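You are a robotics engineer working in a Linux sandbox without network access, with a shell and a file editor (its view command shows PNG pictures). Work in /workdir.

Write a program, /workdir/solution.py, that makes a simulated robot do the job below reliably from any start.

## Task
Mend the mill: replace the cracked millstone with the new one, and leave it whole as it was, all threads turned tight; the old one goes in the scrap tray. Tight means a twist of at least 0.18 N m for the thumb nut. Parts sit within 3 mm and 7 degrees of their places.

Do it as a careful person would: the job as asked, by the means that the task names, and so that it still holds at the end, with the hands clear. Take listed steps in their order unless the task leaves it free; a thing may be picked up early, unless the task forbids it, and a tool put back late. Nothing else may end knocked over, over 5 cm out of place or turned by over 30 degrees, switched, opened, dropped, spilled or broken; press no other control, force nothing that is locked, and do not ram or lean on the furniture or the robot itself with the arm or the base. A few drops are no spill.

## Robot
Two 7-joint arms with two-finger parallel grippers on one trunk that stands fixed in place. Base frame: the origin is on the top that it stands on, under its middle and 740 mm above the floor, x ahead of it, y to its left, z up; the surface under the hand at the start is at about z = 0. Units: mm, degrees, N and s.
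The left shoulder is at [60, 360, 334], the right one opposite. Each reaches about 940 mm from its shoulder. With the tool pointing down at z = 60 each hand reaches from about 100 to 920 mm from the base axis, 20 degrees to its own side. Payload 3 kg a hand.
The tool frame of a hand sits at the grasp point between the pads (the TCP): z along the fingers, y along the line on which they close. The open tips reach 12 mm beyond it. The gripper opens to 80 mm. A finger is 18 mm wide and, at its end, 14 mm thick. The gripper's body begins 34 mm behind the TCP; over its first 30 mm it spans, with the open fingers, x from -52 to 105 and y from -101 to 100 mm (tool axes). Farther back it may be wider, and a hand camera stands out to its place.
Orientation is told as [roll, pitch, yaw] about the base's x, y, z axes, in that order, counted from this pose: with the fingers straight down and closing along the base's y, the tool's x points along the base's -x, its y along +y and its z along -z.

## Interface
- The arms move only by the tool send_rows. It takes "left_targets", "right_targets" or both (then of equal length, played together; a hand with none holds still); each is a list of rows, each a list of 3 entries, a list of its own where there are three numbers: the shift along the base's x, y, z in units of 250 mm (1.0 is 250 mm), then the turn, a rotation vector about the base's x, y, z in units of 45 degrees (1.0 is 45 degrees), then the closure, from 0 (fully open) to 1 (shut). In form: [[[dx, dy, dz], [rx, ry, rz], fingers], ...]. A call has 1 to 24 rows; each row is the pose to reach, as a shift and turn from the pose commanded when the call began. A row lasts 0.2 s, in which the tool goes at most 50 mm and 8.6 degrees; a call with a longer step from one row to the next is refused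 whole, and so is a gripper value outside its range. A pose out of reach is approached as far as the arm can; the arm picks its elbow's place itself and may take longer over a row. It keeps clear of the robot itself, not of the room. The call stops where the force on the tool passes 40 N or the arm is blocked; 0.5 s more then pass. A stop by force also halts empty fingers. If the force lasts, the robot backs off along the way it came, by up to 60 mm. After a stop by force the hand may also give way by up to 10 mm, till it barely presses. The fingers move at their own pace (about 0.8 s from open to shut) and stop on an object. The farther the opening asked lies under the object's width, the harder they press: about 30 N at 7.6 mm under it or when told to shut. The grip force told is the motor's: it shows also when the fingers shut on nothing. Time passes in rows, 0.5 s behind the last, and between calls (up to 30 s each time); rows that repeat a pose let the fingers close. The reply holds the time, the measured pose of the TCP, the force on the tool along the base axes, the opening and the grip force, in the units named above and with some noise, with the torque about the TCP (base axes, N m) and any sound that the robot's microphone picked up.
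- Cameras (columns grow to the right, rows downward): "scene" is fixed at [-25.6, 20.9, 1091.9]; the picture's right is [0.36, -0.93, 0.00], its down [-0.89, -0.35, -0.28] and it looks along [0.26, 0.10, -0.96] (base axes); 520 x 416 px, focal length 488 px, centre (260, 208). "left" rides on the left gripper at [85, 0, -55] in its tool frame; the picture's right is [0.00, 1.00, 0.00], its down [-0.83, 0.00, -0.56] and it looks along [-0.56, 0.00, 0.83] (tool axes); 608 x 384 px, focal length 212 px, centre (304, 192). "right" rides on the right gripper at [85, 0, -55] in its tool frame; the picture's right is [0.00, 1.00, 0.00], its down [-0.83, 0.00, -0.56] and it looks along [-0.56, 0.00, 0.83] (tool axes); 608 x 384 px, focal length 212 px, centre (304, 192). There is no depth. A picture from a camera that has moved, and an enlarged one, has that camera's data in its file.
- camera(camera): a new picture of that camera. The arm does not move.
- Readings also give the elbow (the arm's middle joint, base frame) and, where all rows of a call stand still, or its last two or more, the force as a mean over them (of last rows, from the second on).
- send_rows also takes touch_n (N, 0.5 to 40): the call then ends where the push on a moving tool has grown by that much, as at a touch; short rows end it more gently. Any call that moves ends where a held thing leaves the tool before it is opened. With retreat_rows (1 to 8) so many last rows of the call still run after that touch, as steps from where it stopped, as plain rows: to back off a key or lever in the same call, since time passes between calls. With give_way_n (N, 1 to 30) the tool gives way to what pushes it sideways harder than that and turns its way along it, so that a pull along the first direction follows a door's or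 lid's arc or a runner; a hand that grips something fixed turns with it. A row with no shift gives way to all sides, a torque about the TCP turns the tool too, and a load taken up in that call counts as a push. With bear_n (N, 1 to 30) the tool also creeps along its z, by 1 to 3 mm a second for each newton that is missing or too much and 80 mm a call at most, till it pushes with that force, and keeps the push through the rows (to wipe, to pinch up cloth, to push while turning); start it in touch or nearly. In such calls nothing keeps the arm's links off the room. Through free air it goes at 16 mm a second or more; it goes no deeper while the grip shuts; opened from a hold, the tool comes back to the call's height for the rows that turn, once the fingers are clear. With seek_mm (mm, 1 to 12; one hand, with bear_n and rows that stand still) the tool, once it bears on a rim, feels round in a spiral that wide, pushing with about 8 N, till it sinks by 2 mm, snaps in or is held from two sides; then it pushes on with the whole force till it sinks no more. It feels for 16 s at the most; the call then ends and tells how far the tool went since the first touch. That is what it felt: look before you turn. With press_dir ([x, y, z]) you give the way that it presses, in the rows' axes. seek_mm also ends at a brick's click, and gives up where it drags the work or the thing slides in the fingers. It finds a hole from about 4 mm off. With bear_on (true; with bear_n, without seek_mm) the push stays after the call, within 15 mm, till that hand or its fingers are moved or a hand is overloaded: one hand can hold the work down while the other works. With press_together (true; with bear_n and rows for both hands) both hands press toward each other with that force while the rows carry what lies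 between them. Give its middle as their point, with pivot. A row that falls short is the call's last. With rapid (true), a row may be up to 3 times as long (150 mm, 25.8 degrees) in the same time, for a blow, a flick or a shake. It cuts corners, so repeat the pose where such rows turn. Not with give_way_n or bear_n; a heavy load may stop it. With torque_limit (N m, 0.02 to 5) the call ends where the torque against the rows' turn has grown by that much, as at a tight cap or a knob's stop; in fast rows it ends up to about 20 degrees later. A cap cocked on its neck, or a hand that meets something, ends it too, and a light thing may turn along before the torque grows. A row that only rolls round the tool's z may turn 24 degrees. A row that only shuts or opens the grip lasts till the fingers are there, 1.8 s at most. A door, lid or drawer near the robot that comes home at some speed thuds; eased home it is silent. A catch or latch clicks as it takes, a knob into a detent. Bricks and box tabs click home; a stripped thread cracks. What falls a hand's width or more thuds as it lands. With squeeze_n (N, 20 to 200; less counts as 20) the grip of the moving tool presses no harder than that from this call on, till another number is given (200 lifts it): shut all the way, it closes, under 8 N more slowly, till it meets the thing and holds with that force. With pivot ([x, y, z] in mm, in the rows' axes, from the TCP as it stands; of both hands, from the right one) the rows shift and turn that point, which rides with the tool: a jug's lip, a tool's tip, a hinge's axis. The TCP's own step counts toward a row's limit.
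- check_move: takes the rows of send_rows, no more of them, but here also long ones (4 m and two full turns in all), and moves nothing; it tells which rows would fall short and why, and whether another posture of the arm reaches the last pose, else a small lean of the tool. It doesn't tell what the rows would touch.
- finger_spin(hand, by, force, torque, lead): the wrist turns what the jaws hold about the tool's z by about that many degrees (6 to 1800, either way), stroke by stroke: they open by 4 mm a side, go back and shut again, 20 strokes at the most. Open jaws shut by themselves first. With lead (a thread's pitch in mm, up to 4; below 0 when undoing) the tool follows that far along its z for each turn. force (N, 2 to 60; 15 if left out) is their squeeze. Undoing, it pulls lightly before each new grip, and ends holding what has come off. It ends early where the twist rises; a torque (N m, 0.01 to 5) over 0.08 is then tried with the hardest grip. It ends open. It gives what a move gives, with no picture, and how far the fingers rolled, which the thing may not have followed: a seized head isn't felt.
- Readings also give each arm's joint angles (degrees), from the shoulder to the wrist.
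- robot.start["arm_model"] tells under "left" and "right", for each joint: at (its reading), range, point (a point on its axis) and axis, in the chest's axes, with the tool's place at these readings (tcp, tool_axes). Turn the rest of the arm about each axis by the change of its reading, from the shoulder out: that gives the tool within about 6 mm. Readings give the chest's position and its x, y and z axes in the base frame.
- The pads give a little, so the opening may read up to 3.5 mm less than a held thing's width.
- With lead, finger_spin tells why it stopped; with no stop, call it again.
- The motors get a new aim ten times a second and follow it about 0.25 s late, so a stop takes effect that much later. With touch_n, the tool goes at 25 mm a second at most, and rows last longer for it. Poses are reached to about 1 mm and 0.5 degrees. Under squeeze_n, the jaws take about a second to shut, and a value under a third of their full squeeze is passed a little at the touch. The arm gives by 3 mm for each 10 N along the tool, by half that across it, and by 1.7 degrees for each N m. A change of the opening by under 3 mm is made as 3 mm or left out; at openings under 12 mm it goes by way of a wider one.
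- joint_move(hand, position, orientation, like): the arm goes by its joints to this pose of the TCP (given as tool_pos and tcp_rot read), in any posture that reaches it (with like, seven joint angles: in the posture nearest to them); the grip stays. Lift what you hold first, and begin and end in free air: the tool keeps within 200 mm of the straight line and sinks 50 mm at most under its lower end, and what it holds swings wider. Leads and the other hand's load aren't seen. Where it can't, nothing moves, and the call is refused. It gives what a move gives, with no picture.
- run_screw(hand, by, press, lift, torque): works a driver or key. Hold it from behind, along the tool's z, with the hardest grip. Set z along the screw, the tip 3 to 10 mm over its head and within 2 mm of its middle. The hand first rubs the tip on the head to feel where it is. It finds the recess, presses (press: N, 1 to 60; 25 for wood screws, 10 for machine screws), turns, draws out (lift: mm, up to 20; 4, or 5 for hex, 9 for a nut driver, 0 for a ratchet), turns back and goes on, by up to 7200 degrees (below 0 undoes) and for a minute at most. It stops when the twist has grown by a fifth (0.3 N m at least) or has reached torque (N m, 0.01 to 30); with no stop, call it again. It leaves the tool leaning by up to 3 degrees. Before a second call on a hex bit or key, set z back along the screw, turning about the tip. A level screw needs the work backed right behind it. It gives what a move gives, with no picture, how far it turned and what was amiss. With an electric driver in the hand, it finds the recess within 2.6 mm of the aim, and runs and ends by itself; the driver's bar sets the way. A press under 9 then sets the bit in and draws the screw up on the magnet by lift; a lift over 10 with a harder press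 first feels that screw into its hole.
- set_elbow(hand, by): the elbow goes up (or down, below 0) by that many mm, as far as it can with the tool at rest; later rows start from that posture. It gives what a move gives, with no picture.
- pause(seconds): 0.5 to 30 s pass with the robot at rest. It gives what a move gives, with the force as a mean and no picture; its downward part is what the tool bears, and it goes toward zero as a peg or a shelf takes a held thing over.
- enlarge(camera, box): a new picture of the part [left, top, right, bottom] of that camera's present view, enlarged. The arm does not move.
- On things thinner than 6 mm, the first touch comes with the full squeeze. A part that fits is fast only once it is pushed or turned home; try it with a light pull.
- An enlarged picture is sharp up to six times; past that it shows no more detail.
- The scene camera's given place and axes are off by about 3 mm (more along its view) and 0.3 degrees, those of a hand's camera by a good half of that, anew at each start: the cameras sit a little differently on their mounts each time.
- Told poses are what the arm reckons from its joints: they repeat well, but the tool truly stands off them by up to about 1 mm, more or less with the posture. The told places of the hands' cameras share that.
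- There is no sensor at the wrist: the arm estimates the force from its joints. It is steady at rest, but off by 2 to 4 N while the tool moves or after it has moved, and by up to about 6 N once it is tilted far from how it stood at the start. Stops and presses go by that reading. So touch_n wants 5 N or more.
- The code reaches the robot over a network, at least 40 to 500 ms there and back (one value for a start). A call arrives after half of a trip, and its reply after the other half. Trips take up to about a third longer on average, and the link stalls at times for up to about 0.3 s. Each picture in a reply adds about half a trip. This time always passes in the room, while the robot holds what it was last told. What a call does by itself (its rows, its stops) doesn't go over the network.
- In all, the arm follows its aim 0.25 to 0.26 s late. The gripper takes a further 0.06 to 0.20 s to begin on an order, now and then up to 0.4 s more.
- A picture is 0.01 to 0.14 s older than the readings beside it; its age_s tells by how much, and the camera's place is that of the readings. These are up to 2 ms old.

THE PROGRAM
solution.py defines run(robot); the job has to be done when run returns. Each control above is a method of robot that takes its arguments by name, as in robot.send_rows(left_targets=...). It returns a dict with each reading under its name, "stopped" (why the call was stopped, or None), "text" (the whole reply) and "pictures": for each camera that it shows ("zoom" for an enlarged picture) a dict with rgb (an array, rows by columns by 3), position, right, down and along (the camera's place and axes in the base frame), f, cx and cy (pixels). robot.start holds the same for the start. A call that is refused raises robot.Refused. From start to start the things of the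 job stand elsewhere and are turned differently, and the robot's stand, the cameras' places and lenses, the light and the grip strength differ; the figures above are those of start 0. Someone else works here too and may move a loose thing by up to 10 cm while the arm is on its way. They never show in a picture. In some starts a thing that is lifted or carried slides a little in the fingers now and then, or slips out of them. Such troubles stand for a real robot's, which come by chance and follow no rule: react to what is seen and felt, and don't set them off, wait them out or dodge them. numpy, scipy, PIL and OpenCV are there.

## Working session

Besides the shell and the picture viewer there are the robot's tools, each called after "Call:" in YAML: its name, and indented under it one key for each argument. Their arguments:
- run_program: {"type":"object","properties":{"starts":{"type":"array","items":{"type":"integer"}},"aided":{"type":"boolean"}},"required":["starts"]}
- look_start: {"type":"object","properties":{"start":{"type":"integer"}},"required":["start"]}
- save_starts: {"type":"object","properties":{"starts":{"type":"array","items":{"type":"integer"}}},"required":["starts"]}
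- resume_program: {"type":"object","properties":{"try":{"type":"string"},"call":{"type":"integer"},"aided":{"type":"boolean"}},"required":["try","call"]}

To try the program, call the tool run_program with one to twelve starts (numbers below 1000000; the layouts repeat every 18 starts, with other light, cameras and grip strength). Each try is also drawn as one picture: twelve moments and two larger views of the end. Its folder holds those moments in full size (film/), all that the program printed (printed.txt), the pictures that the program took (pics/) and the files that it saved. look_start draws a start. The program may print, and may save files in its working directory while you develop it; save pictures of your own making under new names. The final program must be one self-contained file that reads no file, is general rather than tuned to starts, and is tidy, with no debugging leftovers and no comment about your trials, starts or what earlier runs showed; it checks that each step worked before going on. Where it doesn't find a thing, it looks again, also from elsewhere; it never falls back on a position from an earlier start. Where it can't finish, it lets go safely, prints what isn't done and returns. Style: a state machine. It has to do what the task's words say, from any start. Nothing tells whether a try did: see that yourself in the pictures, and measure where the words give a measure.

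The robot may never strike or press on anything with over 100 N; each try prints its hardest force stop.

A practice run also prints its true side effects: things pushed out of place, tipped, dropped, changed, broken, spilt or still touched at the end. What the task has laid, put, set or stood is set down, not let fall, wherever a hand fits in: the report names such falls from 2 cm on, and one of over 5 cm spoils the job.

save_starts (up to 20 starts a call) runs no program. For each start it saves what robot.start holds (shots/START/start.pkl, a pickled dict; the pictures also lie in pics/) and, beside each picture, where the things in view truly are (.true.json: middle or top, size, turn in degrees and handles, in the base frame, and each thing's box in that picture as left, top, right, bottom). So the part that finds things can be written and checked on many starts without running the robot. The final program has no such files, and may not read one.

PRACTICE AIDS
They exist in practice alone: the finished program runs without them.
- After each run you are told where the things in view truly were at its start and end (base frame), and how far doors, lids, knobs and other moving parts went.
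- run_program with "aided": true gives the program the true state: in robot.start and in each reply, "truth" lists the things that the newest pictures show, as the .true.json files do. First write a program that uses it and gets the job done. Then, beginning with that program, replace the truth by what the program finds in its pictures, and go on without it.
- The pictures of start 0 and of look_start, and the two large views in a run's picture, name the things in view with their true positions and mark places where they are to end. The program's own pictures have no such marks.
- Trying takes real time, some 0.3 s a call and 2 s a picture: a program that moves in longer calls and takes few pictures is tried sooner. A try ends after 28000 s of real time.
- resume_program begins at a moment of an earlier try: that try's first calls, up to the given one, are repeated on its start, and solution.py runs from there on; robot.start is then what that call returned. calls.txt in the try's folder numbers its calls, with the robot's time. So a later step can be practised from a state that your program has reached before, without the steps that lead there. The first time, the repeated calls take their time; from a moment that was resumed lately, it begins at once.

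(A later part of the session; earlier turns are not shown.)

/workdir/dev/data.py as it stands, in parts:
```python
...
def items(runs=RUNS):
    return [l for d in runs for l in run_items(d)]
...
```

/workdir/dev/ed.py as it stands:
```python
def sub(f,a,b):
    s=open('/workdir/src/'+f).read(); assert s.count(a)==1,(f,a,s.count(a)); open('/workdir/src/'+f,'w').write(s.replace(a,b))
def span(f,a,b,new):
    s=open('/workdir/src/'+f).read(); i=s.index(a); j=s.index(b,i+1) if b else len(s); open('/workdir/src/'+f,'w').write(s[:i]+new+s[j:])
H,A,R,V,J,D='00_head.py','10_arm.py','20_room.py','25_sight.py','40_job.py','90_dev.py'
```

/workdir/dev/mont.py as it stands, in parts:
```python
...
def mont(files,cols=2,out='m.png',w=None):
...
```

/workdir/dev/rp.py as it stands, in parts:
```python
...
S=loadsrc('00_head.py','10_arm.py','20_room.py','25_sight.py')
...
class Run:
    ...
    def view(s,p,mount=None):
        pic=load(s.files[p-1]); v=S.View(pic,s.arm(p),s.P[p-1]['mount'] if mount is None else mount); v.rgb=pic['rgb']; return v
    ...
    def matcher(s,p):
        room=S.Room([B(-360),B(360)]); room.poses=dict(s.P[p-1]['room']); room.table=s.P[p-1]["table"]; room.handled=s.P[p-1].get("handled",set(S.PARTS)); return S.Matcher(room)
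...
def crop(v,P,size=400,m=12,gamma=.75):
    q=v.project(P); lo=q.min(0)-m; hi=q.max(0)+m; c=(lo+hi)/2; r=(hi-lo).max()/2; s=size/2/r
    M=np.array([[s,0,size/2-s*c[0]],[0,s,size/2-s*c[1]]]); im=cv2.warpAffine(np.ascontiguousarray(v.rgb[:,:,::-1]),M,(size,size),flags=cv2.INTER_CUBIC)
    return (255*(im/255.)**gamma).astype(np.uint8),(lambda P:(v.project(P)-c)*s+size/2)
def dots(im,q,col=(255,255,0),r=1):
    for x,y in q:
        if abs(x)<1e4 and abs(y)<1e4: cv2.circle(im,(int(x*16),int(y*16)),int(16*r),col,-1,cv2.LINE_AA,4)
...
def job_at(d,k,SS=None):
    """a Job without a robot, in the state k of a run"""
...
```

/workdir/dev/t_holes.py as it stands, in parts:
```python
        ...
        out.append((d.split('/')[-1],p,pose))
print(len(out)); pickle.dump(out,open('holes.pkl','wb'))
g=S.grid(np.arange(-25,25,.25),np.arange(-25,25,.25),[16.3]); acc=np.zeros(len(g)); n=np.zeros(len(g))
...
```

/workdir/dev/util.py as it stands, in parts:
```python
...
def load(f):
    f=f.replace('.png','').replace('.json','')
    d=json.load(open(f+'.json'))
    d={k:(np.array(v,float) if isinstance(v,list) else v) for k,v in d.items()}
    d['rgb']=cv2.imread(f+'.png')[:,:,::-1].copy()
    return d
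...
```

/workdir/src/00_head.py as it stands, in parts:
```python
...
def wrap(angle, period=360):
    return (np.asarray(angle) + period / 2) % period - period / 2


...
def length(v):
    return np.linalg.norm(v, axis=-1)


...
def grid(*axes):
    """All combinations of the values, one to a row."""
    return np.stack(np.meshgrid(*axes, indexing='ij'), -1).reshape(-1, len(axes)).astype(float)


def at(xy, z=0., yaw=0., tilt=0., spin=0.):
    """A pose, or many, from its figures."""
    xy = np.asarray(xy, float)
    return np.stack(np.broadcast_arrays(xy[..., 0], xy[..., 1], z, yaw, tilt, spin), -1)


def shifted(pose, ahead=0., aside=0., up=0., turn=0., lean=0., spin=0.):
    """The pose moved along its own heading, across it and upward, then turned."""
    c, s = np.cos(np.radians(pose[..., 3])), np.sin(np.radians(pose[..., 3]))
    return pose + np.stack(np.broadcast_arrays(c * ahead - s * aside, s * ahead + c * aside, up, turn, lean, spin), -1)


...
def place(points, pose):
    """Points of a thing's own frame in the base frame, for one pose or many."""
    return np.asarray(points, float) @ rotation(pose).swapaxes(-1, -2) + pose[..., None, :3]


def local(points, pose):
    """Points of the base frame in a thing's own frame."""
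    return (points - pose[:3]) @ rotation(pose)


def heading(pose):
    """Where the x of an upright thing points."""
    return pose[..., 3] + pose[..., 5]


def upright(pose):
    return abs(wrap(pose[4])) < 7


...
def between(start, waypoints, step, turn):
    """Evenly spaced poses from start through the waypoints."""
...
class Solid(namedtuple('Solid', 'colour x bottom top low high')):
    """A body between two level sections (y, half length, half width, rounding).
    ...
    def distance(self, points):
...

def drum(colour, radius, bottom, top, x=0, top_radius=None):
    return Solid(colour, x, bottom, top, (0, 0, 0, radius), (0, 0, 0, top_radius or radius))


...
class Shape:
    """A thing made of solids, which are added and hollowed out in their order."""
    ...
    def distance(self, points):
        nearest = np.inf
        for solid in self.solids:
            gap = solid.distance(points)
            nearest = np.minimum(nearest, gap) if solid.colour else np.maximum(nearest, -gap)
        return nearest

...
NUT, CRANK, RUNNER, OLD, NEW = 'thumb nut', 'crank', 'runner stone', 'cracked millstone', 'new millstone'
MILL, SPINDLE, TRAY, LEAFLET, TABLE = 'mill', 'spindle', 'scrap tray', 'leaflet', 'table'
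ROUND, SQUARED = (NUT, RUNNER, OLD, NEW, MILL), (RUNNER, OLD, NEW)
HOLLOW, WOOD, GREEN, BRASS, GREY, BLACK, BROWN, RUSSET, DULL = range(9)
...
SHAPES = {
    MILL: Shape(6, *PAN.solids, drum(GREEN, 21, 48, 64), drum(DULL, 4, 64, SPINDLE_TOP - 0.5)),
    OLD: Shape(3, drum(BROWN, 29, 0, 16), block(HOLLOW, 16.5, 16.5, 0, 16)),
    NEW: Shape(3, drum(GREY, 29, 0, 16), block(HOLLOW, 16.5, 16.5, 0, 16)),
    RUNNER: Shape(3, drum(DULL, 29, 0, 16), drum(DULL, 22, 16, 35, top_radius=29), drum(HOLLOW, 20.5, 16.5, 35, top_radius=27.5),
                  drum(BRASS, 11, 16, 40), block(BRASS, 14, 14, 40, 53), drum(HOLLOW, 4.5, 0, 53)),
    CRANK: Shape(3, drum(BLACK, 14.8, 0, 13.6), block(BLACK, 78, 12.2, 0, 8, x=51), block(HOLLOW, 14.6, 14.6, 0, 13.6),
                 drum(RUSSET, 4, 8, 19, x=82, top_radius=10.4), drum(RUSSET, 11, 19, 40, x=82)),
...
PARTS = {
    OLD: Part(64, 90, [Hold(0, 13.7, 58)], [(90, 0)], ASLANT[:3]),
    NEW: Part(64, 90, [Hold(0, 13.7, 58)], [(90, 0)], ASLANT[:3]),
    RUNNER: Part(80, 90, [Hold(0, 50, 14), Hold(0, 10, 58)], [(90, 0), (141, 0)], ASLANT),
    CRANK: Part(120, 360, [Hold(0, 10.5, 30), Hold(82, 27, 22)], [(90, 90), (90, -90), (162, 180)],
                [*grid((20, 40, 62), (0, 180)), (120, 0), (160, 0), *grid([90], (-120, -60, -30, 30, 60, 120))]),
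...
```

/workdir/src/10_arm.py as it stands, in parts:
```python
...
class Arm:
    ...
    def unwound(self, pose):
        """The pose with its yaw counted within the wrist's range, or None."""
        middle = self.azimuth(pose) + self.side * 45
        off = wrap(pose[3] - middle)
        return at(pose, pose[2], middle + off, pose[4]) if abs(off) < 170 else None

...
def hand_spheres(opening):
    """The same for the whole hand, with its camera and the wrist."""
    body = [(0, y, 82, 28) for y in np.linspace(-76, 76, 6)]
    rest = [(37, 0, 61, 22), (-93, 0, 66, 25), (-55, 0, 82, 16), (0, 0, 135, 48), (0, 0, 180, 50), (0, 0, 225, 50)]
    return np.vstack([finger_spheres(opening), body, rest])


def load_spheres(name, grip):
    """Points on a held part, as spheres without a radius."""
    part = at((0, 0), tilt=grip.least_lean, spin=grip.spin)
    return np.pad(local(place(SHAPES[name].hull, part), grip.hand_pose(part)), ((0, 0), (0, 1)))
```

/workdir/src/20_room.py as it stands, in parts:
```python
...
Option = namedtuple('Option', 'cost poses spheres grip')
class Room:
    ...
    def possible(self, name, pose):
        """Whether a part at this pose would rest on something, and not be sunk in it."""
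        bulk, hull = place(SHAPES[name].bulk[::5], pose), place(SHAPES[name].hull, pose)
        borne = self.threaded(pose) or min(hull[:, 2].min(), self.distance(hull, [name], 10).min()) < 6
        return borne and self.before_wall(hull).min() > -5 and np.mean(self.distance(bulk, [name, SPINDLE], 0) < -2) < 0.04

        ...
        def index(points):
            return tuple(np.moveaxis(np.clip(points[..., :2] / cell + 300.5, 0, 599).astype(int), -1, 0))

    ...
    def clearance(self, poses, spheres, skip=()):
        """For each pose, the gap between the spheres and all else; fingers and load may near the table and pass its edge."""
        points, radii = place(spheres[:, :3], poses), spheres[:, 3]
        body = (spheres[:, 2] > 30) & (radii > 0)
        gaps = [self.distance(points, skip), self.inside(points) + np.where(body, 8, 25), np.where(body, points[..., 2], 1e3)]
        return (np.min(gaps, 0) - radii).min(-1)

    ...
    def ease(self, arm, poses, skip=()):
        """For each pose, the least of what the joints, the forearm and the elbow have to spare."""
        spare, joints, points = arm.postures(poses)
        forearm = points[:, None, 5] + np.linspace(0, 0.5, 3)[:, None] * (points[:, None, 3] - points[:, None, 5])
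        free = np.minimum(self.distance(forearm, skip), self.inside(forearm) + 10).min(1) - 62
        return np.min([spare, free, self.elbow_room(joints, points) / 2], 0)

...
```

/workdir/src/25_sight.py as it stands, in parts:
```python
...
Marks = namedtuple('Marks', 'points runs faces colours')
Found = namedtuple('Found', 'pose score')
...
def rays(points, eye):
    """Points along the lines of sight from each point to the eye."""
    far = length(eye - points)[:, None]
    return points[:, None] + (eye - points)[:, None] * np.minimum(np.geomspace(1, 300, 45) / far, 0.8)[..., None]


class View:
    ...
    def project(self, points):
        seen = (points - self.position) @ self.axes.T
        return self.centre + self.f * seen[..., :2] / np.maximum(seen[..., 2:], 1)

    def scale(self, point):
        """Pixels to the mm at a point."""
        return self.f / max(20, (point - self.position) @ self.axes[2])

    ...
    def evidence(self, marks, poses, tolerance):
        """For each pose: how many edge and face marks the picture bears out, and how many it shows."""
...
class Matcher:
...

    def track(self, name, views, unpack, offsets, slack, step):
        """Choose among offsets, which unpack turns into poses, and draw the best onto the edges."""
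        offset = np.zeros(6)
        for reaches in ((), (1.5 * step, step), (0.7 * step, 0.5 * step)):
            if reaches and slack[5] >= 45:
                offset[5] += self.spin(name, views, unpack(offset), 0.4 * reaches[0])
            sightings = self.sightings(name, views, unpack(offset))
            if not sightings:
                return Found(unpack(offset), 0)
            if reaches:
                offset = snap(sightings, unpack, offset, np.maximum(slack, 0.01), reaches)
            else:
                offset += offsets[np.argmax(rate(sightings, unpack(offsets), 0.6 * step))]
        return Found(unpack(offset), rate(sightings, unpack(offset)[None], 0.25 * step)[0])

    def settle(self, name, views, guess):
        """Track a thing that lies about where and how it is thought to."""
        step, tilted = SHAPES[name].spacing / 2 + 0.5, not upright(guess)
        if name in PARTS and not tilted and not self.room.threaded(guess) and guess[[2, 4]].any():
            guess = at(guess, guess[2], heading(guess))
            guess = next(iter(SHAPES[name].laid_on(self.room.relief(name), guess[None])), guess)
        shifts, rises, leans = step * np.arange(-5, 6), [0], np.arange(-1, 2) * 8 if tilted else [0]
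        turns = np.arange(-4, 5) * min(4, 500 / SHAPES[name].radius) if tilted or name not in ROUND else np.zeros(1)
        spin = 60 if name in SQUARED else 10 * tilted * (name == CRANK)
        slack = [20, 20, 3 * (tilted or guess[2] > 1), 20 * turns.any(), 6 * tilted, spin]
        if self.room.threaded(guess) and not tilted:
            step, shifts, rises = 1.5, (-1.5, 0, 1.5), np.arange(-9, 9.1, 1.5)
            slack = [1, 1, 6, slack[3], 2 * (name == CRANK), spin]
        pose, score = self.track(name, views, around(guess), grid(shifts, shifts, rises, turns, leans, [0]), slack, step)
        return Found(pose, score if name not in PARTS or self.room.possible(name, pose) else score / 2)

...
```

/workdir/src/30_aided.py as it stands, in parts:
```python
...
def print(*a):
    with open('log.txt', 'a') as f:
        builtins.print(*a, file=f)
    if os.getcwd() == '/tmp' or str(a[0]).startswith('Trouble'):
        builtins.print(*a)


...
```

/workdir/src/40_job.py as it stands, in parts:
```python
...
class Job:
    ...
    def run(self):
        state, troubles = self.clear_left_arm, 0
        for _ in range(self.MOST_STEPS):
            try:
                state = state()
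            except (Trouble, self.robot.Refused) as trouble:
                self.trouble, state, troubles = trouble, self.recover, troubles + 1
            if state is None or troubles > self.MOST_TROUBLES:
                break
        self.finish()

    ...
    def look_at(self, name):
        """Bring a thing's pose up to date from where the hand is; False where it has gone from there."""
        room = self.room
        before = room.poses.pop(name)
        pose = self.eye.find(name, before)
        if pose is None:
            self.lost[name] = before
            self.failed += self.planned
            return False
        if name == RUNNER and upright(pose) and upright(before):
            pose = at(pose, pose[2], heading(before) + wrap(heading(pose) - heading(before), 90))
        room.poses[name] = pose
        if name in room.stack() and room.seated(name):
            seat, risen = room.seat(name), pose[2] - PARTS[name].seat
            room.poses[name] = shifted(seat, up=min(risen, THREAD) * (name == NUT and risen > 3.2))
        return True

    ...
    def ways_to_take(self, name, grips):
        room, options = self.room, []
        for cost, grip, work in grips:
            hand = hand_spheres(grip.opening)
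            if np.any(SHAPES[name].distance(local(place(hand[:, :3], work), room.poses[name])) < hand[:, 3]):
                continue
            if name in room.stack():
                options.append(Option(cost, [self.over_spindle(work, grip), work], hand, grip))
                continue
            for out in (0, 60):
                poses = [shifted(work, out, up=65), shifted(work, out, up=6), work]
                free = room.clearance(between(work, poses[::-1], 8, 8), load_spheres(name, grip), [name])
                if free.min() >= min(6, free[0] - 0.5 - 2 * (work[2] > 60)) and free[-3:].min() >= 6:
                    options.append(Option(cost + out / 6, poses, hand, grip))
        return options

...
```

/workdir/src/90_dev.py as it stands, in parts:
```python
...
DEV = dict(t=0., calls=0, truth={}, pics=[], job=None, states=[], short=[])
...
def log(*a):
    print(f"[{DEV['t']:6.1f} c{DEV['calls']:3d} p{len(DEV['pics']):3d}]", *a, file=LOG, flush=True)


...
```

View /workdir/m.png

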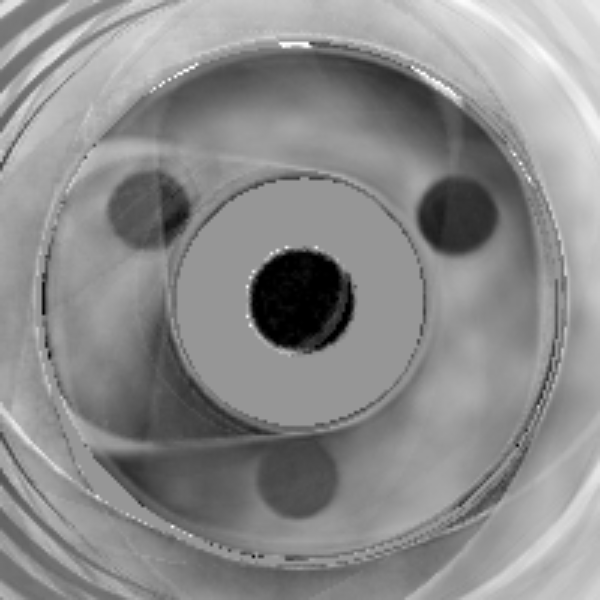

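```bash
cd /workdir/dev; cat > t_holes2.py <<'E'
from rp import *
out=pickle.load(open('holes.pkl','rb'))
def holes(r):
    a=S.grid((90,210,330),range(0,360,30))
    return S.shifted(S.shifted(S.at((0,0),17,a[:,0]),15,turn=a[:,1]),r)[:,:3]
HO=np.array([holes(2.2),holes(4.2)])
res=[]
for d,p,pose in out:
    r=Run(d); v=r.view(p); m=r.matcher(p); f=m.settle(S.RUNNER,[v],pose).pose
    f=S.at(f,f[2],pose[3]+S.wrap(S.heading(f)-pose[3],90))
    sc=[]
    for spin in range(0,360,90):
        P=S.place(HO.reshape(-1,3),S.shifted(f,spin=spin))
        vis=(S.SHAPES[S.RUNNER].distance(S.local(S.rays(P,v.position),f)).min(1)>0).reshape(2,-1).all(0)
        inner,outer=v.tone[(*v.index(v.project(P)),0)].reshape(2,-1)
        sc.append(np.sum(vis*np.clip(outer-inner,-.2,.2)))
    res.append(sc)
    mg=sc[0]-max(sc[1:])
    if mg<1: print(d,p,np.round(sc,2).tolist(),round(v.scale(f[:3]),1),round(float(S.length(v.position-f[:3]))))
res=np.array(res); print(np.percentile(res[:,0]-res[:,1:].max(1),[0,5,25,50,75]).round(2).tolist())
E
OMP_NUM_THREADS=1 python t_holes2.py
```

```text
026_start67 19 [0.20000000298023224, -0.03999999910593033, -1.090000033378601, -0.18000000715255737] 3.4 195
026_start67 30 [0.36000001430511475, 0.800000011920929, -0.8899999856948853, 0.25999999046325684] 3.4 196
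026_start74 28 [1.2300000190734863, -1.0800000429153442, -0.75, 0.3400000035762787] 3.4 195
026_start80 32 [-0.27000001072883606, -0.6499999761581421, -0.8500000238418579, 0.1899999976158142] 3.4 194
026_start82 31 [-0.5899999737739563, -0.07999999821186066, -0.6399999856948853, -1.3300000429153442] 3.4 214
027_start102 19 [0.9100000262260437, -1.3700000047683716, -1.2100000381469727, 0.33000001311302185] 3.4 194
027_start96 20 [-0.07999999821186066, 1.3200000524520874, -1.1200000047683716, 1.5499999523162842] 3.4 189
029_start119 18 [1.3700000047683716, -0.5099999904632568, -0.8700000047683716, 2.109999895095825] 3.4 193
029_start121 17 [0.15000000596046448, 0.4399999976158142, -1.1399999856948853, 0.4699999988079071] 3.3 197
029_start132 19 [-1.0099999904632568, -0.33000001311302185, -1.1799999475479126, -0.36000001430511475] 3.4 191
029_start139 19 [0.20000000298023224, 0.4000000059604645, -1.190000057220459, -0.5299999713897705] 3.4 196
030_start121 18 [0.18000000715255737, 0.11999999731779099, -0.8600000143051147, 0.03999999910593033] 3.4 198
030_start121 30 [-0.8600000143051147, 0.10000000149011612, -0.6899999976158142, 0.6800000071525574] 3.3 196
030_start132 17 [-0.18000000715255737, 0.10000000149011612, -0.6399999856948853, -0.46000000834465027] 3.4 191
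030_start139 19 [-0.20000000298023224, -0.17000000178813934, -0.9200000166893005, -0.3799999952316284] 3.4 195
030_start139 32 [0.12999999523162842, 0.09000000357627869, -0.9399999976158142, 0.3499999940395355] 3.4 194
031_start146 31 [-0.949999988079071, 0.75, -1.5, 1.350000023841858] 3.4 193
031_start149 22 [-2.5999999046325684, -0.550000011920929, -1.0399999618530273, -0.49000000953674316] 2.7 455
031_start149 23 [-2.5, -0.18000000715255737, -1.2400000095367432, -0.6100000143051147] 2.6 455
031_start149 34 [-2.0, 2.9000000953674316, 0.019999999552965164, -0.3700000047683716] 2.5 438
031_start155 38 [-0.5199999809265137, 0.6899999976158142, -1.5099999904632568, 0.30000001192092896] 3.3 227
031_start156 36 [-0.23000000417232513, -0.6499999761581421, -1.2400000095367432, -0.30000001192092896] 2.5 201
031_start156 37 [0.5899999737739563, -0.9599999785423279, -1.0, 0.46000000834465027] 3.3 201
[-4.9, -0.95, 1.98, 3.53, 4.44]
```

```bash
cd /workdir/dev; cat > t_holes3.py <<'E'
from rp import *
out={(d,p):pose for d,p,pose in pickle.load(open('holes.pkl','rb'))}
def holes(r):
    a=S.grid((90,210,330),range(0,360,30))
    return S.shifted(S.shifted(S.at((0,0),17,a[:,0]),15,turn=a[:,1]),r)[:,:3]
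ims=[]
for k in [('026_start67',30),('026_start80',32),('027_start96',20),('029_start132',19),('030_start139',19),('031_start149',34),('031_start155',38),('031_start156',36)]:
    r=Run(k[0]); p=k[1]; pose=out[k]; v=r.view(p); m=r.matcher(p); f=m.settle(S.RUNNER,[v],pose).pose
    f=S.at(f,f[2],pose[3]+S.wrap(S.heading(f)-pose[3],90))
    im,pr=crop(v,S.place(S.SHAPES[S.RUNNER].hull,f),400,5,.55); dots(im,pr(S.place(holes(3.2),f))); ims.append(im)
cv2.imwrite('/workdir/m.png',np.vstack([np.hstack(ims[:4]),np.hstack(ims[4:])]))
E
OMP_NUM_THREADS=1 python t_holes3.py
```

```text
(no output)
```

View /workdir/m.png

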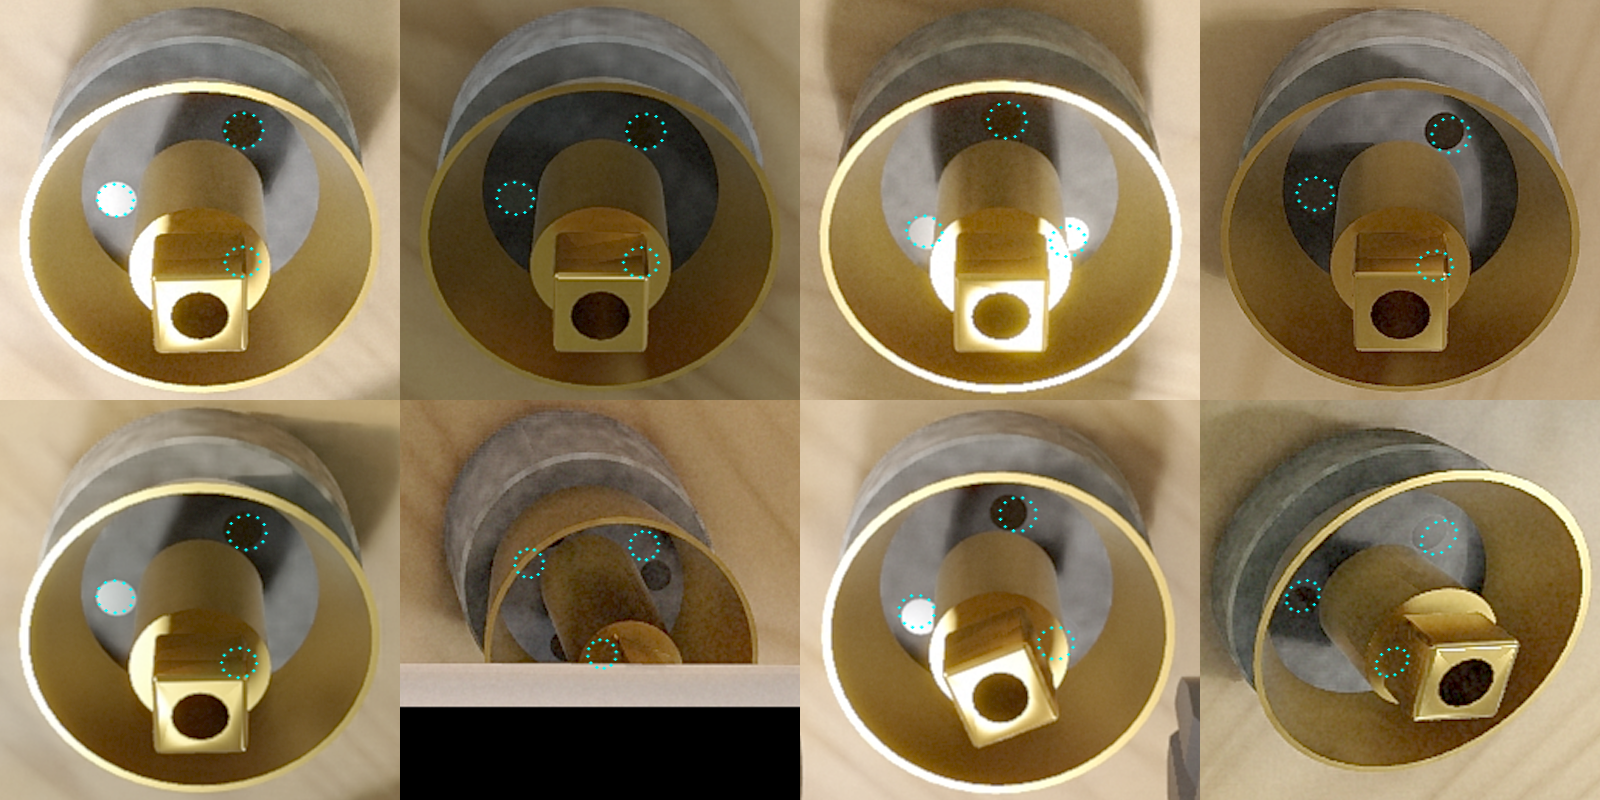

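```bash
cd /workdir/dev; cat > t_holes2.py <<'E'
from rp import *
out=pickle.load(open('holes.pkl','rb'))
import os
if not os.path.exists('holes_f.pkl'):
    F=[]
    for d,p,pose in out:
        r=Run(d); v=r.view(p); m=r.matcher(p); f=m.settle(S.RUNNER,[v],pose).pose
        F.append(S.at(f,f[2],pose[3]+S.wrap(S.heading(f)-pose[3],90)))
    pickle.dump(F,open('holes_f.pkl','wb'))
F=pickle.load(open('holes_f.pkl','rb'))
V=[Run(d).view(p) for d,p,_ in out]
def edge(v,f,tol,n=24):
    a=S.grid((90,210,330),np.arange(n)*360/n)
    ring=S.shifted(S.shifted(S.at((0,0),17,a[:,0]),15,turn=a[:,1]),3.25)
    pts,runs=ring[:,:3],(S.shifted(ring,aside=1)-ring)[:,:3]
    sc=[]
    for spin in range(0,360,90):
        pose=S.shifted(f,spin=spin)
        vis=S.SHAPES[S.RUNNER].distance(S.local(S.rays(S.place(pts,pose),v.position),f)).min(1)>0
        if not vis.any(): sc.append(0); continue
        mk=S.Marks(pts[vis],runs[vis],pts[:1],np.array([S.DULL]))
        sc.append(v.evidence(mk,S.shifted(pose,*S.grid((-.7,0,.7),(-.7,0,.7)).T),tol)[0].max())
    return sc
def con(v,f,ri,ro,c):
    a=S.grid((90,210,330),range(0,360,20),(ri,ro))
    pts=S.shifted(S.shifted(S.at((0,0),17,a[:,0]),15,turn=a[:,1]),a[:,2])[:,:3]
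    P=S.place(pts,S.shifted(f,spin=np.arange(0,360,90)))
    vis=(S.SHAPES[S.RUNNER].distance(S.local(S.rays(P.reshape(-1,3),v.position),f)).min(1)>0).reshape(4,3,-1,2).all(-1)
    t=cv2.GaussianBlur(v.tone[...,0],(0,0),1)[v.index(v.project(P))].reshape(4,3,-1,2)
    return np.abs(np.sum(vis*np.clip(t[...,1]-t[...,0],-c,c)/c,2)).sum(1)
for nm,fn in [('edge.3',lambda v,f:edge(v,f,.3)),('edge.5',lambda v,f:edge(v,f,.5)),('con.05',lambda v,f:con(v,f,2.2,4,.05)),('con.1',lambda v,f:con(v,f,2.2,4,.1)),('con.1b',lambda v,f:con(v,f,2.5,3.9,.1)),('con.2',lambda v,f:con(v,f,2.2,4,.2))]:
    res=np.array([fn(v,f) for v,f in zip(V,F)]); mg=res[:,0]-res[:,1:].max(1)
    print(nm,(mg<0).sum(),np.sort(mg)[:12].round(1).tolist(),np.median(mg).round(1),[out[k][0][4:]+':'+str(out[k][1]) for k in np.argsort(mg)[:5]])
E
OMP_NUM_THREADS=1 python t_holes2.py
```

```text
edge.3 5 [-22.6, -10.1, -8.7, -1.5, -0.2, 0.9, 2.1, 4.7, 8.7, 9.0, 9.5, 10.1] 21.6 ['start149:34', 'start82:31', 'start149:33', 'start118:35', 'start118:34']
edge.5 4 [-22.5, -11.9, -7.9, -1.7, 0.0, 4.0, 4.5, 8.6, 9.8, 10.3, 10.8, 11.3] 24.4 ['start149:34', 'start82:31', 'start149:33', 'start118:35', 'start118:34']
con.05 7 [-9.899999618530273, -7.0, -5.099999904632568, -3.299999952316284, -2.200000047683716, -0.5, -0.5, 0.5, 0.699999988079071, 1.0, 1.2000000476837158, 1.600000023841858] 11.8 ['start149:34', 'start119:18', 'start136:81', 'start82:31', 'start118:34']
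con.1 4 [-11.5, -6.5, -2.299999952316284, -1.7999999523162842, 0.10000000149011612, 0.800000011920929, 1.7000000476837158, 2.0999999046325684, 2.700000047683716, 3.0, 3.5, 3.5] 14.1 ['start149:34', 'start119:18', 'start82:31', 'start136:81', 'start114:17']
con.1b 7 [-11.800000190734863, -5.0, -4.099999904632568, -2.0999999046325684, -2.0, -1.0, -0.10000000149011612, 1.2000000476837158, 1.2000000476837158, 2.299999952316284, 2.5, 2.799999952316284] 14.6 ['start149:34', 'start119:18', 'start114:17', 'start118:35', 'start82:31']
con.2 4 [-12.399999618530273, -3.200000047683716, -2.0, -0.4000000059604645, 1.600000023841858, 2.799999952316284, 3.200000047683716, 3.299999952316284, 4.699999809265137, 5.199999809265137, 5.800000190734863, 6.599999904632568] 16.4 ['start149:34', 'start119:18', 'start82:31', 'start114:17', 'start136:81']
```

```bash
cd /workdir; PYTHONPATH=dev python - <<'E'
from ed import *
sub(H,'''def drum(colour, radius, bottom, top, x=0, top_radius=None):
    return Solid(colour, x, bottom, top, (0, 0, 0, radius), (0, 0, 0, top_radius or radius))''','''def drum(colour, radius, bottom, top, x=0, y=0, top_radius=None):
    return Solid(colour, x, bottom, top, (y, 0, 0, radius), (y, 0, 0, top_radius or radius))''')
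sub(H,"MILL, SPINDLE, TRAY, LEAFLET, TABLE = 'mill', 'spindle', 'scrap tray', 'leaflet', 'table'","MILL, SPINDLE, FEED_HOLES = 'mill', 'spindle', 'feed holes'\nTRAY, LEAFLET, TABLE = 'scrap tray', 'leaflet', 'table'")
sub(H,"    CRANK: Shape(3, drum(BLACK, 14.8","    FEED_HOLES: Shape(1.7, *(drum(DULL, 3.25, 16.7, 17, x, y) for x, y in ((0, 15), (13, -7.5), (-13, -7.5)))),\n    CRANK: Shape(3, drum(BLACK, 14.8")
sub(V,'''    def track(self, name''','''    def by_feed_holes(self, views, pose):
        """The runner's pose, spun by as many quarter turns as its feed holes clearly call for."""
        def shown(lines):
            return SHAPES[RUNNER].distance(local(lines, pose)).min(1) > 0

        poses, support = shifted(pose, spin=np.arange(0, 360, 90)), np.array([6., 0, 0, 0])
        for view, k in itertools.product(views, range(4)):
            marks = self.marks(FEED_HOLES, poses[k], view.position, shown)
            if len(marks.points):
                support[k] += view.evidence(marks, shifted(poses[k], *grid(*[(-0.7, 0, 0.7)] * 2).T), 0.5)[0].max()
        return poses[np.argmax(support)]

    def track(self, name''')
sub(V,'''        return Found(pose, score if name not in PARTS or self.room.possible(name, pose) else score / 2)''','''        if name == RUNNER and upright(pose):
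            pose = self.by_feed_holes(views, pose)
        return Found(pose, score if name not in PARTS or self.room.possible(name, pose) else score / 2)''')
sub(J,'''        if name == RUNNER and upright(pose) and upright(before):
            pose = at(pose, pose[2], heading(before) + wrap(heading(pose) - heading(before), 90))
''','')
E
cd dev; cat > t_holes4.py <<'E'
from rp import *
out=pickle.load(open('holes.pkl','rb'))
bad=0;n=0;t=0
for d,p,pose in out:
    r=Run(d); v=r.view(p); m=r.matcher(p); e=[]
    for k in (0,1,2):
        t0=time.time(); f=m.settle(S.RUNNER,[v],S.shifted(pose,1,-1,turn=90*k)); t+=time.time()-t0
        e.append(int(S.wrap(S.heading(f.pose)-pose[3])))
    if max(map(abs,e))>10: print(d,p,e,round(f.score,2),round(float(S.length(v.position-pose[:3]))))
print(t/len(out)/3)
E
OMP_NUM_THREADS=1 python t_holes4.py; python - <<'E'
from rp import *
r=Run('031_start147')
ks=[k for k,s in enumerate(r.states) if s['call']<=244][-3:]
for k in ks: print(k,r.states[k]['state'],r.states[k]['call'],{n[:6]:p.round().tolist() for n,p in r.states[k]['room'].items()})
ps=[p for p,l in enumerate(r.P) if l['call']<=244][-4:]
mont([r.files[p] for p in ps],2,'/workdir/m.png',w=608)
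E
```

```text
026_start82 30 [0, -4, -96] 0.62 214
026_start82 31 [-98, -3, -98] 0.64 214
030_start118 34 [-2, 84, -2] 0.66 201
030_start118 35 [-5, 85, 174] 0.68 201
031_start149 33 [163, 76, 164] 0.41 438
031_start149 34 [-2, 0, -115] 0.5 438
031_start156 36 [-8, 86, 173] 0.66 200
031_start156 37 [-4, 88, 175] 0.69 200
0.16524031728205055
53 decide 244 {'mill': [326.0, 100.0, 0.0, -136.0, -0.0, -0.0], 'leafle': [675.0, 251.0, 0.0, 238.0, -0.0, 0.0], 'thumb ': [126.0, 99.0, 0.0, 274.0, 0.0, -0.0], 'scrap ': [253.0, -70.0, 0.0, 32.0, -0.0, -0.0], 'cracke': [254.0, -76.0, 2.0, -73.0, -0.0, -1.0], 'new mi': [326.0, 100.0, 64.0, -136.0, 0.0, 0.0], 'runner': [326.0, 100.0, 80.0, 225.0, 0.0, 0.0], 'crank': [250.0, 9.0, 12.0, 61.0, 86.0, 85.0]}
54 approach 244 {'mill': [326.0, 100.0, 0.0, -136.0, -0.0, -0.0], 'leafle': [675.0, 251.0, 0.0, 238.0, -0.0, 0.0], 'thumb ': [126.0, 99.0, 0.0, 274.0, 0.0, -0.0], 'scrap ': [253.0, -70.0, 0.0, 32.0, -0.0, -0.0], 'cracke': [254.0, -76.0, 2.0, -73.0, -0.0, -1.0], 'new mi': [326.0, 100.0, 64.0, -136.0, 0.0, 0.0], 'runner': [326.0, 100.0, 80.0, 225.0, 0.0, 0.0], 'crank': [250.0, 9.0, 12.0, 61.0, 86.0, 85.0]}
55 recover 244 {'mill': [326.0, 100.0, 0.0, -136.0, -0.0, -0.0], 'leafle': [675.0, 251.0, 0.0, 238.0, -0.0, 0.0], 'thumb ': [126.0, 99.0, 0.0, 274.0, 0.0, -0.0], 'scrap ': [253.0, -70.0, 0.0, 32.0, -0.0, -0.0], 'cracke': [254.0, -76.0, 2.0, -73.0, -0.0, -1.0], 'new mi': [326.0, 100.0, 64.0, -136.0, 0.0, 0.0], 'runner': [326.0, 100.0, 80.0, 225.0, 0.0, 0.0]}
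```

View /workdir/m.png

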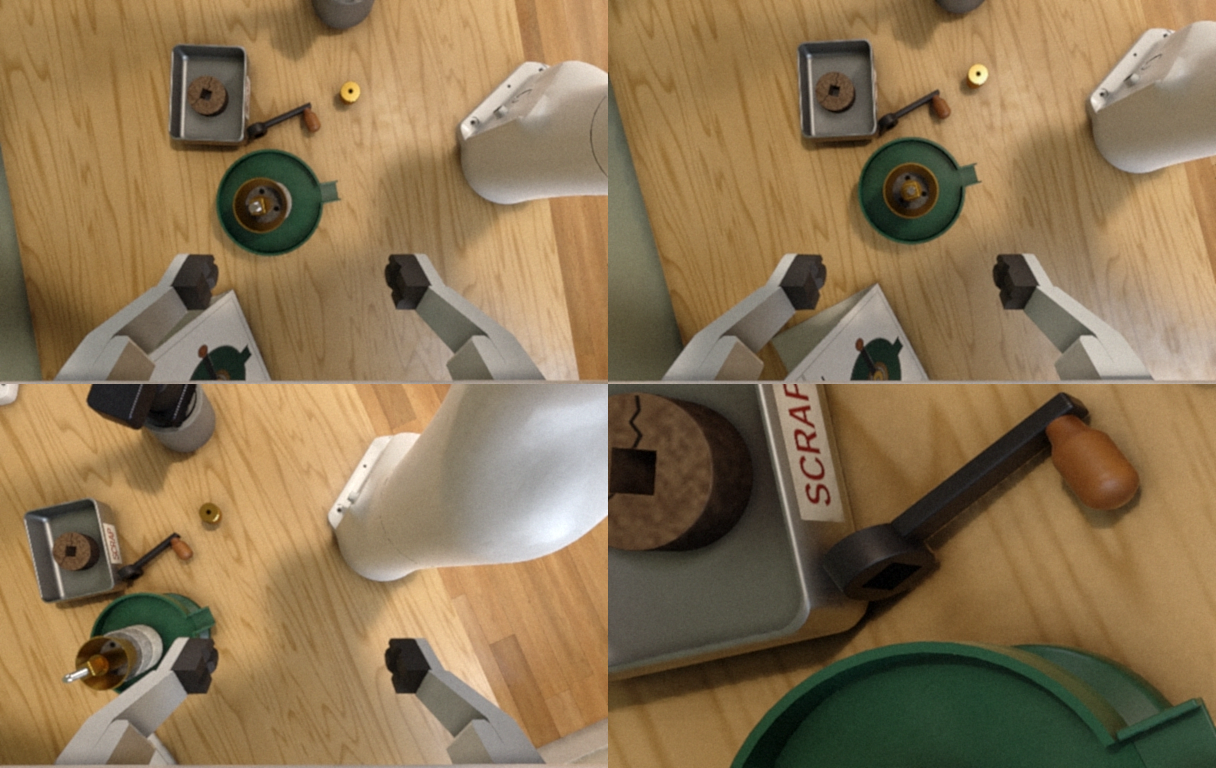

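```bash
cd /workdir/dev; cat > dbg4.py <<'E'
from rp import *
SS,job=job_at('031_start147',54)
room,arm=job.room,job.arm; name=SS.CRANK
print('knob',SS.place([(82,0,27)],room.poses[name]))
for kind in (job.loose_grips,job.pinches):
    gs=list(kind(name)); ways=job.ways_to_take(name,gs)
    print(kind.__name__,len(gs),len(ways))
    rows=[]
    for cost,grip,work in gs:
        hand=SS.hand_spheres(grip.opening)
        self_=np.min(SS.SHAPES[name].distance(SS.local(SS.place(hand[:,:3],work),room.poses[name]))-hand[:,3])
        cl=room.clearance(work[None],hand,[name])[0]
        u=arm.unwound(work); e=room.ease(arm,u[None],[name])[0] if u is not None else -99
        poses=[SS.shifted(work,0,up=65),SS.shifted(work,0,up=6),work]
        free=room.clearance(SS.between(work,poses[::-1],8,8),SS.load_spheres(name,grip),[name])
        rows.append((*work[:5],grip.width,self_,cl,e,free[0],free.min(),free[-3:].min()))
    rows=np.array(rows); rows=rows[np.argsort(-np.minimum(rows[:,7],rows[:,8]))]
    print(rows[:12].round())
E
OMP_NUM_THREADS=1 python dbg4.py
```

```text
knob [[192.4  73.1   7. ]]
loose_grips 24 0
[[192.  73.  16.  61. -10.  22.   9.  11.  26.   2.   1.  21.]
 [192.  72.  16. 241.  20.  22.   8.  13.  11.   2.   1.  21.]
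 [192.  73.  16. 241.   5.  22.   9.   7.  31.   2.   1.  21.]
 [192.  72.  16.  61. -25.  22.   7.  11.   4.   2.   1.  21.]
 [191.  71.  16. 241.  35.  22.   4.  11.  -1.   2.   1.  21.]
 [191.  70.  16. 241.  50.  22.   0.   1.  -1.   2.   1.  21.]
 [193.  73.  16.  61.   5.  22.   9.  -2.  34.   2.   1.  21.]
 [255.  19.  17.  61.   5.  30.  -8. -12.  29.   2.   1.  21.]
 [255.  18.  17.  61. -10.  30.  -7. -12.  21.   2.   1.  21.]
 [255.  17.  16. 241.  20.  30.  -7. -12.   6.   2.   1.  21.]
 [193.  74.  16. 241. -10.  22.   9. -12.  38.   2.   1.  21.]
 [256.  19.  16.  61.  20.  30.  -8. -12.  36.   2.   1.  21.]]
pinches 814 138
[[191.  62.  16. 180.  20.  55.   5.  23.  33.   2.   1.  21.]
 [194.  63.  20. 165.  20.  49.   7.  23.  34.   2.   1.  21.]
 [191.  62.  20. 180.  20.  55.   6.  23.  33.   2.   1.  21.]
 [190.  66.  20. 345.   0.  47.   6.  22.  27.   2.   1.  21.]
 [190.  66.  20. 345.   0.  47.   6.  22.  27.   2.   1.  21.]
 [189.  66.  20. 165.  20.  48.   7.  22.  34.   2.   1.  21.]
 [188.  68.  20. 150.  20.  42.   6.  21.  36.   2.   1.  21.]
 [197.  61.  16. 180.  20.  59.   7.  20.  33.   2.   1.  21.]
 [190.  66.  14. 345.   0.  47.   6.  20.  26.   2.   1.  21.]
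 [190.  66.  14. 345.   0.  47.   6.  20.  26.   2.   1.  21.]
 [197.  60.  20. 180.  20.  59.   8.  19.  33.   2.   1.  21.]
 [195.  63.  16. 165.  20.  48.   7.  18.  34.   2.   1.  21.]]
```

```bash
cd /workdir; PYTHONPATH=dev python - <<'E'
from ed import *
sub(J,'''                if free.min() >= min(6, free[0] - 0.5 - 2 * (work[2] > 60)) and free[-3:].min() >= 6:
                    options.append(Option(cost + out / 6, poses, hand, grip))''','''                closer = min(6.5, free[0]) - free.min()
                if closer <= (0.5 if name in (OLD, NEW) and work[2] < 60 else 3) and free[-3:].min() >= 6:
                    options.append(Option(cost + out / 6 + 10 * max(0, closer - 0.5), poses, hand, grip))''')
E
grep -n "def run" -A22 src/90_dev.py | head -70; cd dev;  python mkresume.py 031_start147 244 decide
```

```text
122:def run(robot):
123-    job = DEV['job'] = Job(Proxy(robot))
124-    if 'hook' in globals():
125-        hook(job)
126-    try:
127-        job.run()
128-    except Exception:
129-        log(traceback.format_exc())
130-        print(traceback.format_exc()[-700:])
131-    finally:
132-        pickle.dump({k: DEV[k] for k in ('pics', 'states')}, open('dev.pkl', 'wb'))
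133-        log('END done', job.done)
134-        print('done', job.done, f"t={DEV['t']:.0f}", 'pics', len(DEV['pics']), 'gap', round(DEV.get('gap', 0)), [x[:40] for x in DEV['short'][:6]])
decide 244 {'part': 'crank', 'fitting': False, 'studied': True, 'tight': False} ['mill', 'leaflet', 'thumb nut', 'scrap tray', 'cracked millstone', 'new millstone', 'runner stone', 'crank'] []
```

Call:
resume_program:
  try: "031_start147"
  call: 244
  aided: true

```text
start 147: the program ran to its end; ended at 871 s after 157 calls; force stops 0; side effects: none; picture: runs/039_start147/film.png
truly, at the start (base frame, mm): new millstone middle [436.0, 79.0, 8.0], turned -119.0 degrees; runner stone middle [325.0, 99.0, 107.0], turned -135.0 degrees; mill crank middle [298.0, 71.0, 142.0], turned -135.0 degrees; thumb nut middle [325.0, 99.0, 145.0], turned -135.0 degrees; cracked millstone middle [325.0, 99.0, 72.0], turned -135.0 degrees; scrap tray top [251.0, -70.0, 4.0], turned -147.0 degrees; leaflet middle [672.0, 251.0, 133.0], turned -122.0 degrees
truly, at the end (base frame, mm): new millstone middle [326.0, 99.0, 72.0], turned 135.0 degrees; runner stone middle [326.0, 99.0, 106.0], turned 134.0 degrees; mill crank middle [298.0, 72.0, 142.0], turned -137.0 degrees; thumb nut middle [326.0, 99.0, 145.0], turned -121.0 degrees; cracked millstone middle [253.0, -77.0, 12.0], turned -74.0 degrees; scrap tray top [251.0, -71.0, 4.0], turned -148.0 degrees; scrap tray middle [251.0, -71.0, 15.0], turned -148.0 degrees; poppy seed mill middle [317.0, 107.0, 75.0], turned -136.0 degrees
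done True t=870 pics 45 gap 271 ['545:lift:the crank slipped out of the fi']
```

```bash
cd /workdir; sed -n 80,121p src/90_dev.py; cat src/96_slip.py
```

```text
        out = plain(self, *a, **k)
        after(self, a, out, time.process_time() - t)
        return out
    setattr(cls, name, wrapped)


spy(Eye, 'check', lambda s, a, o, t: log(f'   check {a[0]} {o.score:.2f}', o.pose, miss(a[0], o.pose), f'{t:.1f}s'))
spy(Matcher, 'identify', lambda s, a, o, t: log(f'   identify {a[0]} {o.score:.2f}', o.pose, miss(a[0], o.pose), f'{t:.1f}s'))
spy(Eye, 'hunt', lambda s, a, o, t: log(f'   hunt {a[0]} {o.score:.2f}', o.pose, miss(a[0], o.pose), f'{t:.1f}s'))
spy(Matcher, 'sweep', lambda s, a, o, t: log(f'   sweep {a[0]}', [round(float(f.score), 2) for f in o], o and o[0].pose, o and miss(a[0], o[0].pose), f'{t:.1f}s'))
spy(Matcher, 'in_fingers', lambda s, a, o, t: log(f'   in_fingers {a[0]} {o.score:.2f}', np.array(a[2]), '->', np.array(Grip.of(a[3], o.pose, a[2].width)), miss(a[0], o.pose), f'{t:.1f}s'))
spy(Matcher, 'calibrate', lambda s, a, o, t: log('   calibrate', o[0], np.round(o[1] * 10) / 10, miss(MILL, o[0]), f'{t:.1f}s'))
spy(Matcher, 'table', lambda s, a, o, t: log(f'   table {o.score:.2f}', o.pose, f'{t:.1f}s'))
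spy(Job, 'try_travel', lambda s, a, o, t: log(f'   travel of {len(a[0])}', a[2:], o and f'cost {o.cost:.0f} {o.poses[-1]} {type(o.grip).__name__}', f'{t:.1f}s'))
spy(Job, 'stroke_range', lambda s, a, o, t: log('   strokes', np.array(o), f'{t:.1f}s'))
spy(Job, 'comes_off', lambda s, a, o, t: log('   comes off', o, s.risen()))


def trace(name):
    plain = getattr(Job, name)

    @functools.wraps(plain)
    def wrapped(self):
        if name != 'decide':
            log(name.upper(), self.part, 'fitting' * bool(self.fitting))
        DEV['states'].append(dict(state=name, call=DEV['calls'], room=dict(self.room.poses), table=self.room.table, crank_turn=self.room.crank_turn, mount=self.eye.mount,
                                  held=self.arm.held, grip=self.arm.grip and tuple(self.arm.grip), aim=self.arm.aim, opening=self.arm.opening,
                                  job={k: getattr(self, k) for k in ('part', 'fitting', 'studied', 'tight')}, plan=self.grip and tuple(self.grip),
                                  way_out=list(self.way_out), spins=dict(self.spins), lost=dict(self.lost)))
        try:
            return plain(self)
        except Trouble as e:
            log('TROUBLE', e)
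            DEV['short'].append(f"{DEV['t']:.0f}:{name}:{e}")
            raise
    setattr(Job, name, wrapped)


for _n in STATES if 'STATES' in globals() else 'clear_left_arm survey study_mill search decide approach lift slide push_in set_aside scrap fit unscrew screw_on inspect recover finish'.split():
    trace(_n)




def hook(job):
    rng = np.random.default_rng(int(job.robot.start['pictures']['scene']['rgb'].sum()) + SEED)
    carries = sorted(rng.permutation(8)[:DROPS])
    plan = {int(k): float(rng.uniform(15, 420)) for k in carries}
    log('PLAN', plan)
    job.MOST_STEPS = 130
    arm, state = job.arm, dict(n=-1, way=0., held=None, seen=set())
    plain, lift = arm.send, job.lift

    def counted():
        key = (job.part, job.part in job.room.stack())
        state['n'] = -1
        if key not in state['seen']:
            state['seen'].add(key)
            state['n'] = {(NUT, True): 0, (CRANK, True): 1, (RUNNER, True): 2, (OLD, True): 3, (NEW, False): 4, (RUNNER, False): 5, (CRANK, False): 6, (NUT, False): 7}.get(key, -1)
        state['way'] = 0.
        return lift()
    job.lift = counted

    def send(poses, **options):
        if arm.held and state['n'] in plan and not options:
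            run = state['way'] + np.cumsum(length(np.diff(np.vstack([arm.aim, poses])[:, :3], axis=0)))
            state['way'] = run[-1]
            if run[-1] > plan[state['n']]:
                k = int(np.argmax(run > plan.pop(state['n'])))
                plain(poses[:k + 1])
                log('DROP', arm.held, arm.pose)
                print('drop', arm.held, np.round(arm.pose[:3]), end='; ')
                arm.jaws(arm.width + 20)
                arm.jaws(0)
        return plain(poses, **options)
    arm.send = send


SEED, DROPS = 1, 3
```

```bash
cd /workdir; PYTHONPATH=dev python - <<'E'
from ed import *
sub(J,'''            except (Trouble, self.robot.Refused) as trouble:
                self.trouble''','''            except Exception as trouble:    # whatever the cause, the hand must not be left at the work
                self.trouble''')
sub(D,'''            DEV['short'].append(f"{DEV['t']:.0f}:{name}:{e}")
            raise
''','''            DEV['short'].append(f"{DEV['t']:.0f}:{name}:{e}")
            raise
        except Exception as e:
            log('BUG', traceback.format_exc())
            DEV['short'].insert(0, f"BUG {DEV['t']:.0f}:{name}:{e}")
            raise
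''')
E
sed -i 's/^SEED, DROPS = 1, 3/SEED, DROPS = 2, 3/' src/96_slip.py; ./build.sh 00_head.py 10_arm.py 20_room.py 25_sight.py 40_job.py 90_dev.py 96_slip.py
```

```text
(no output)
```

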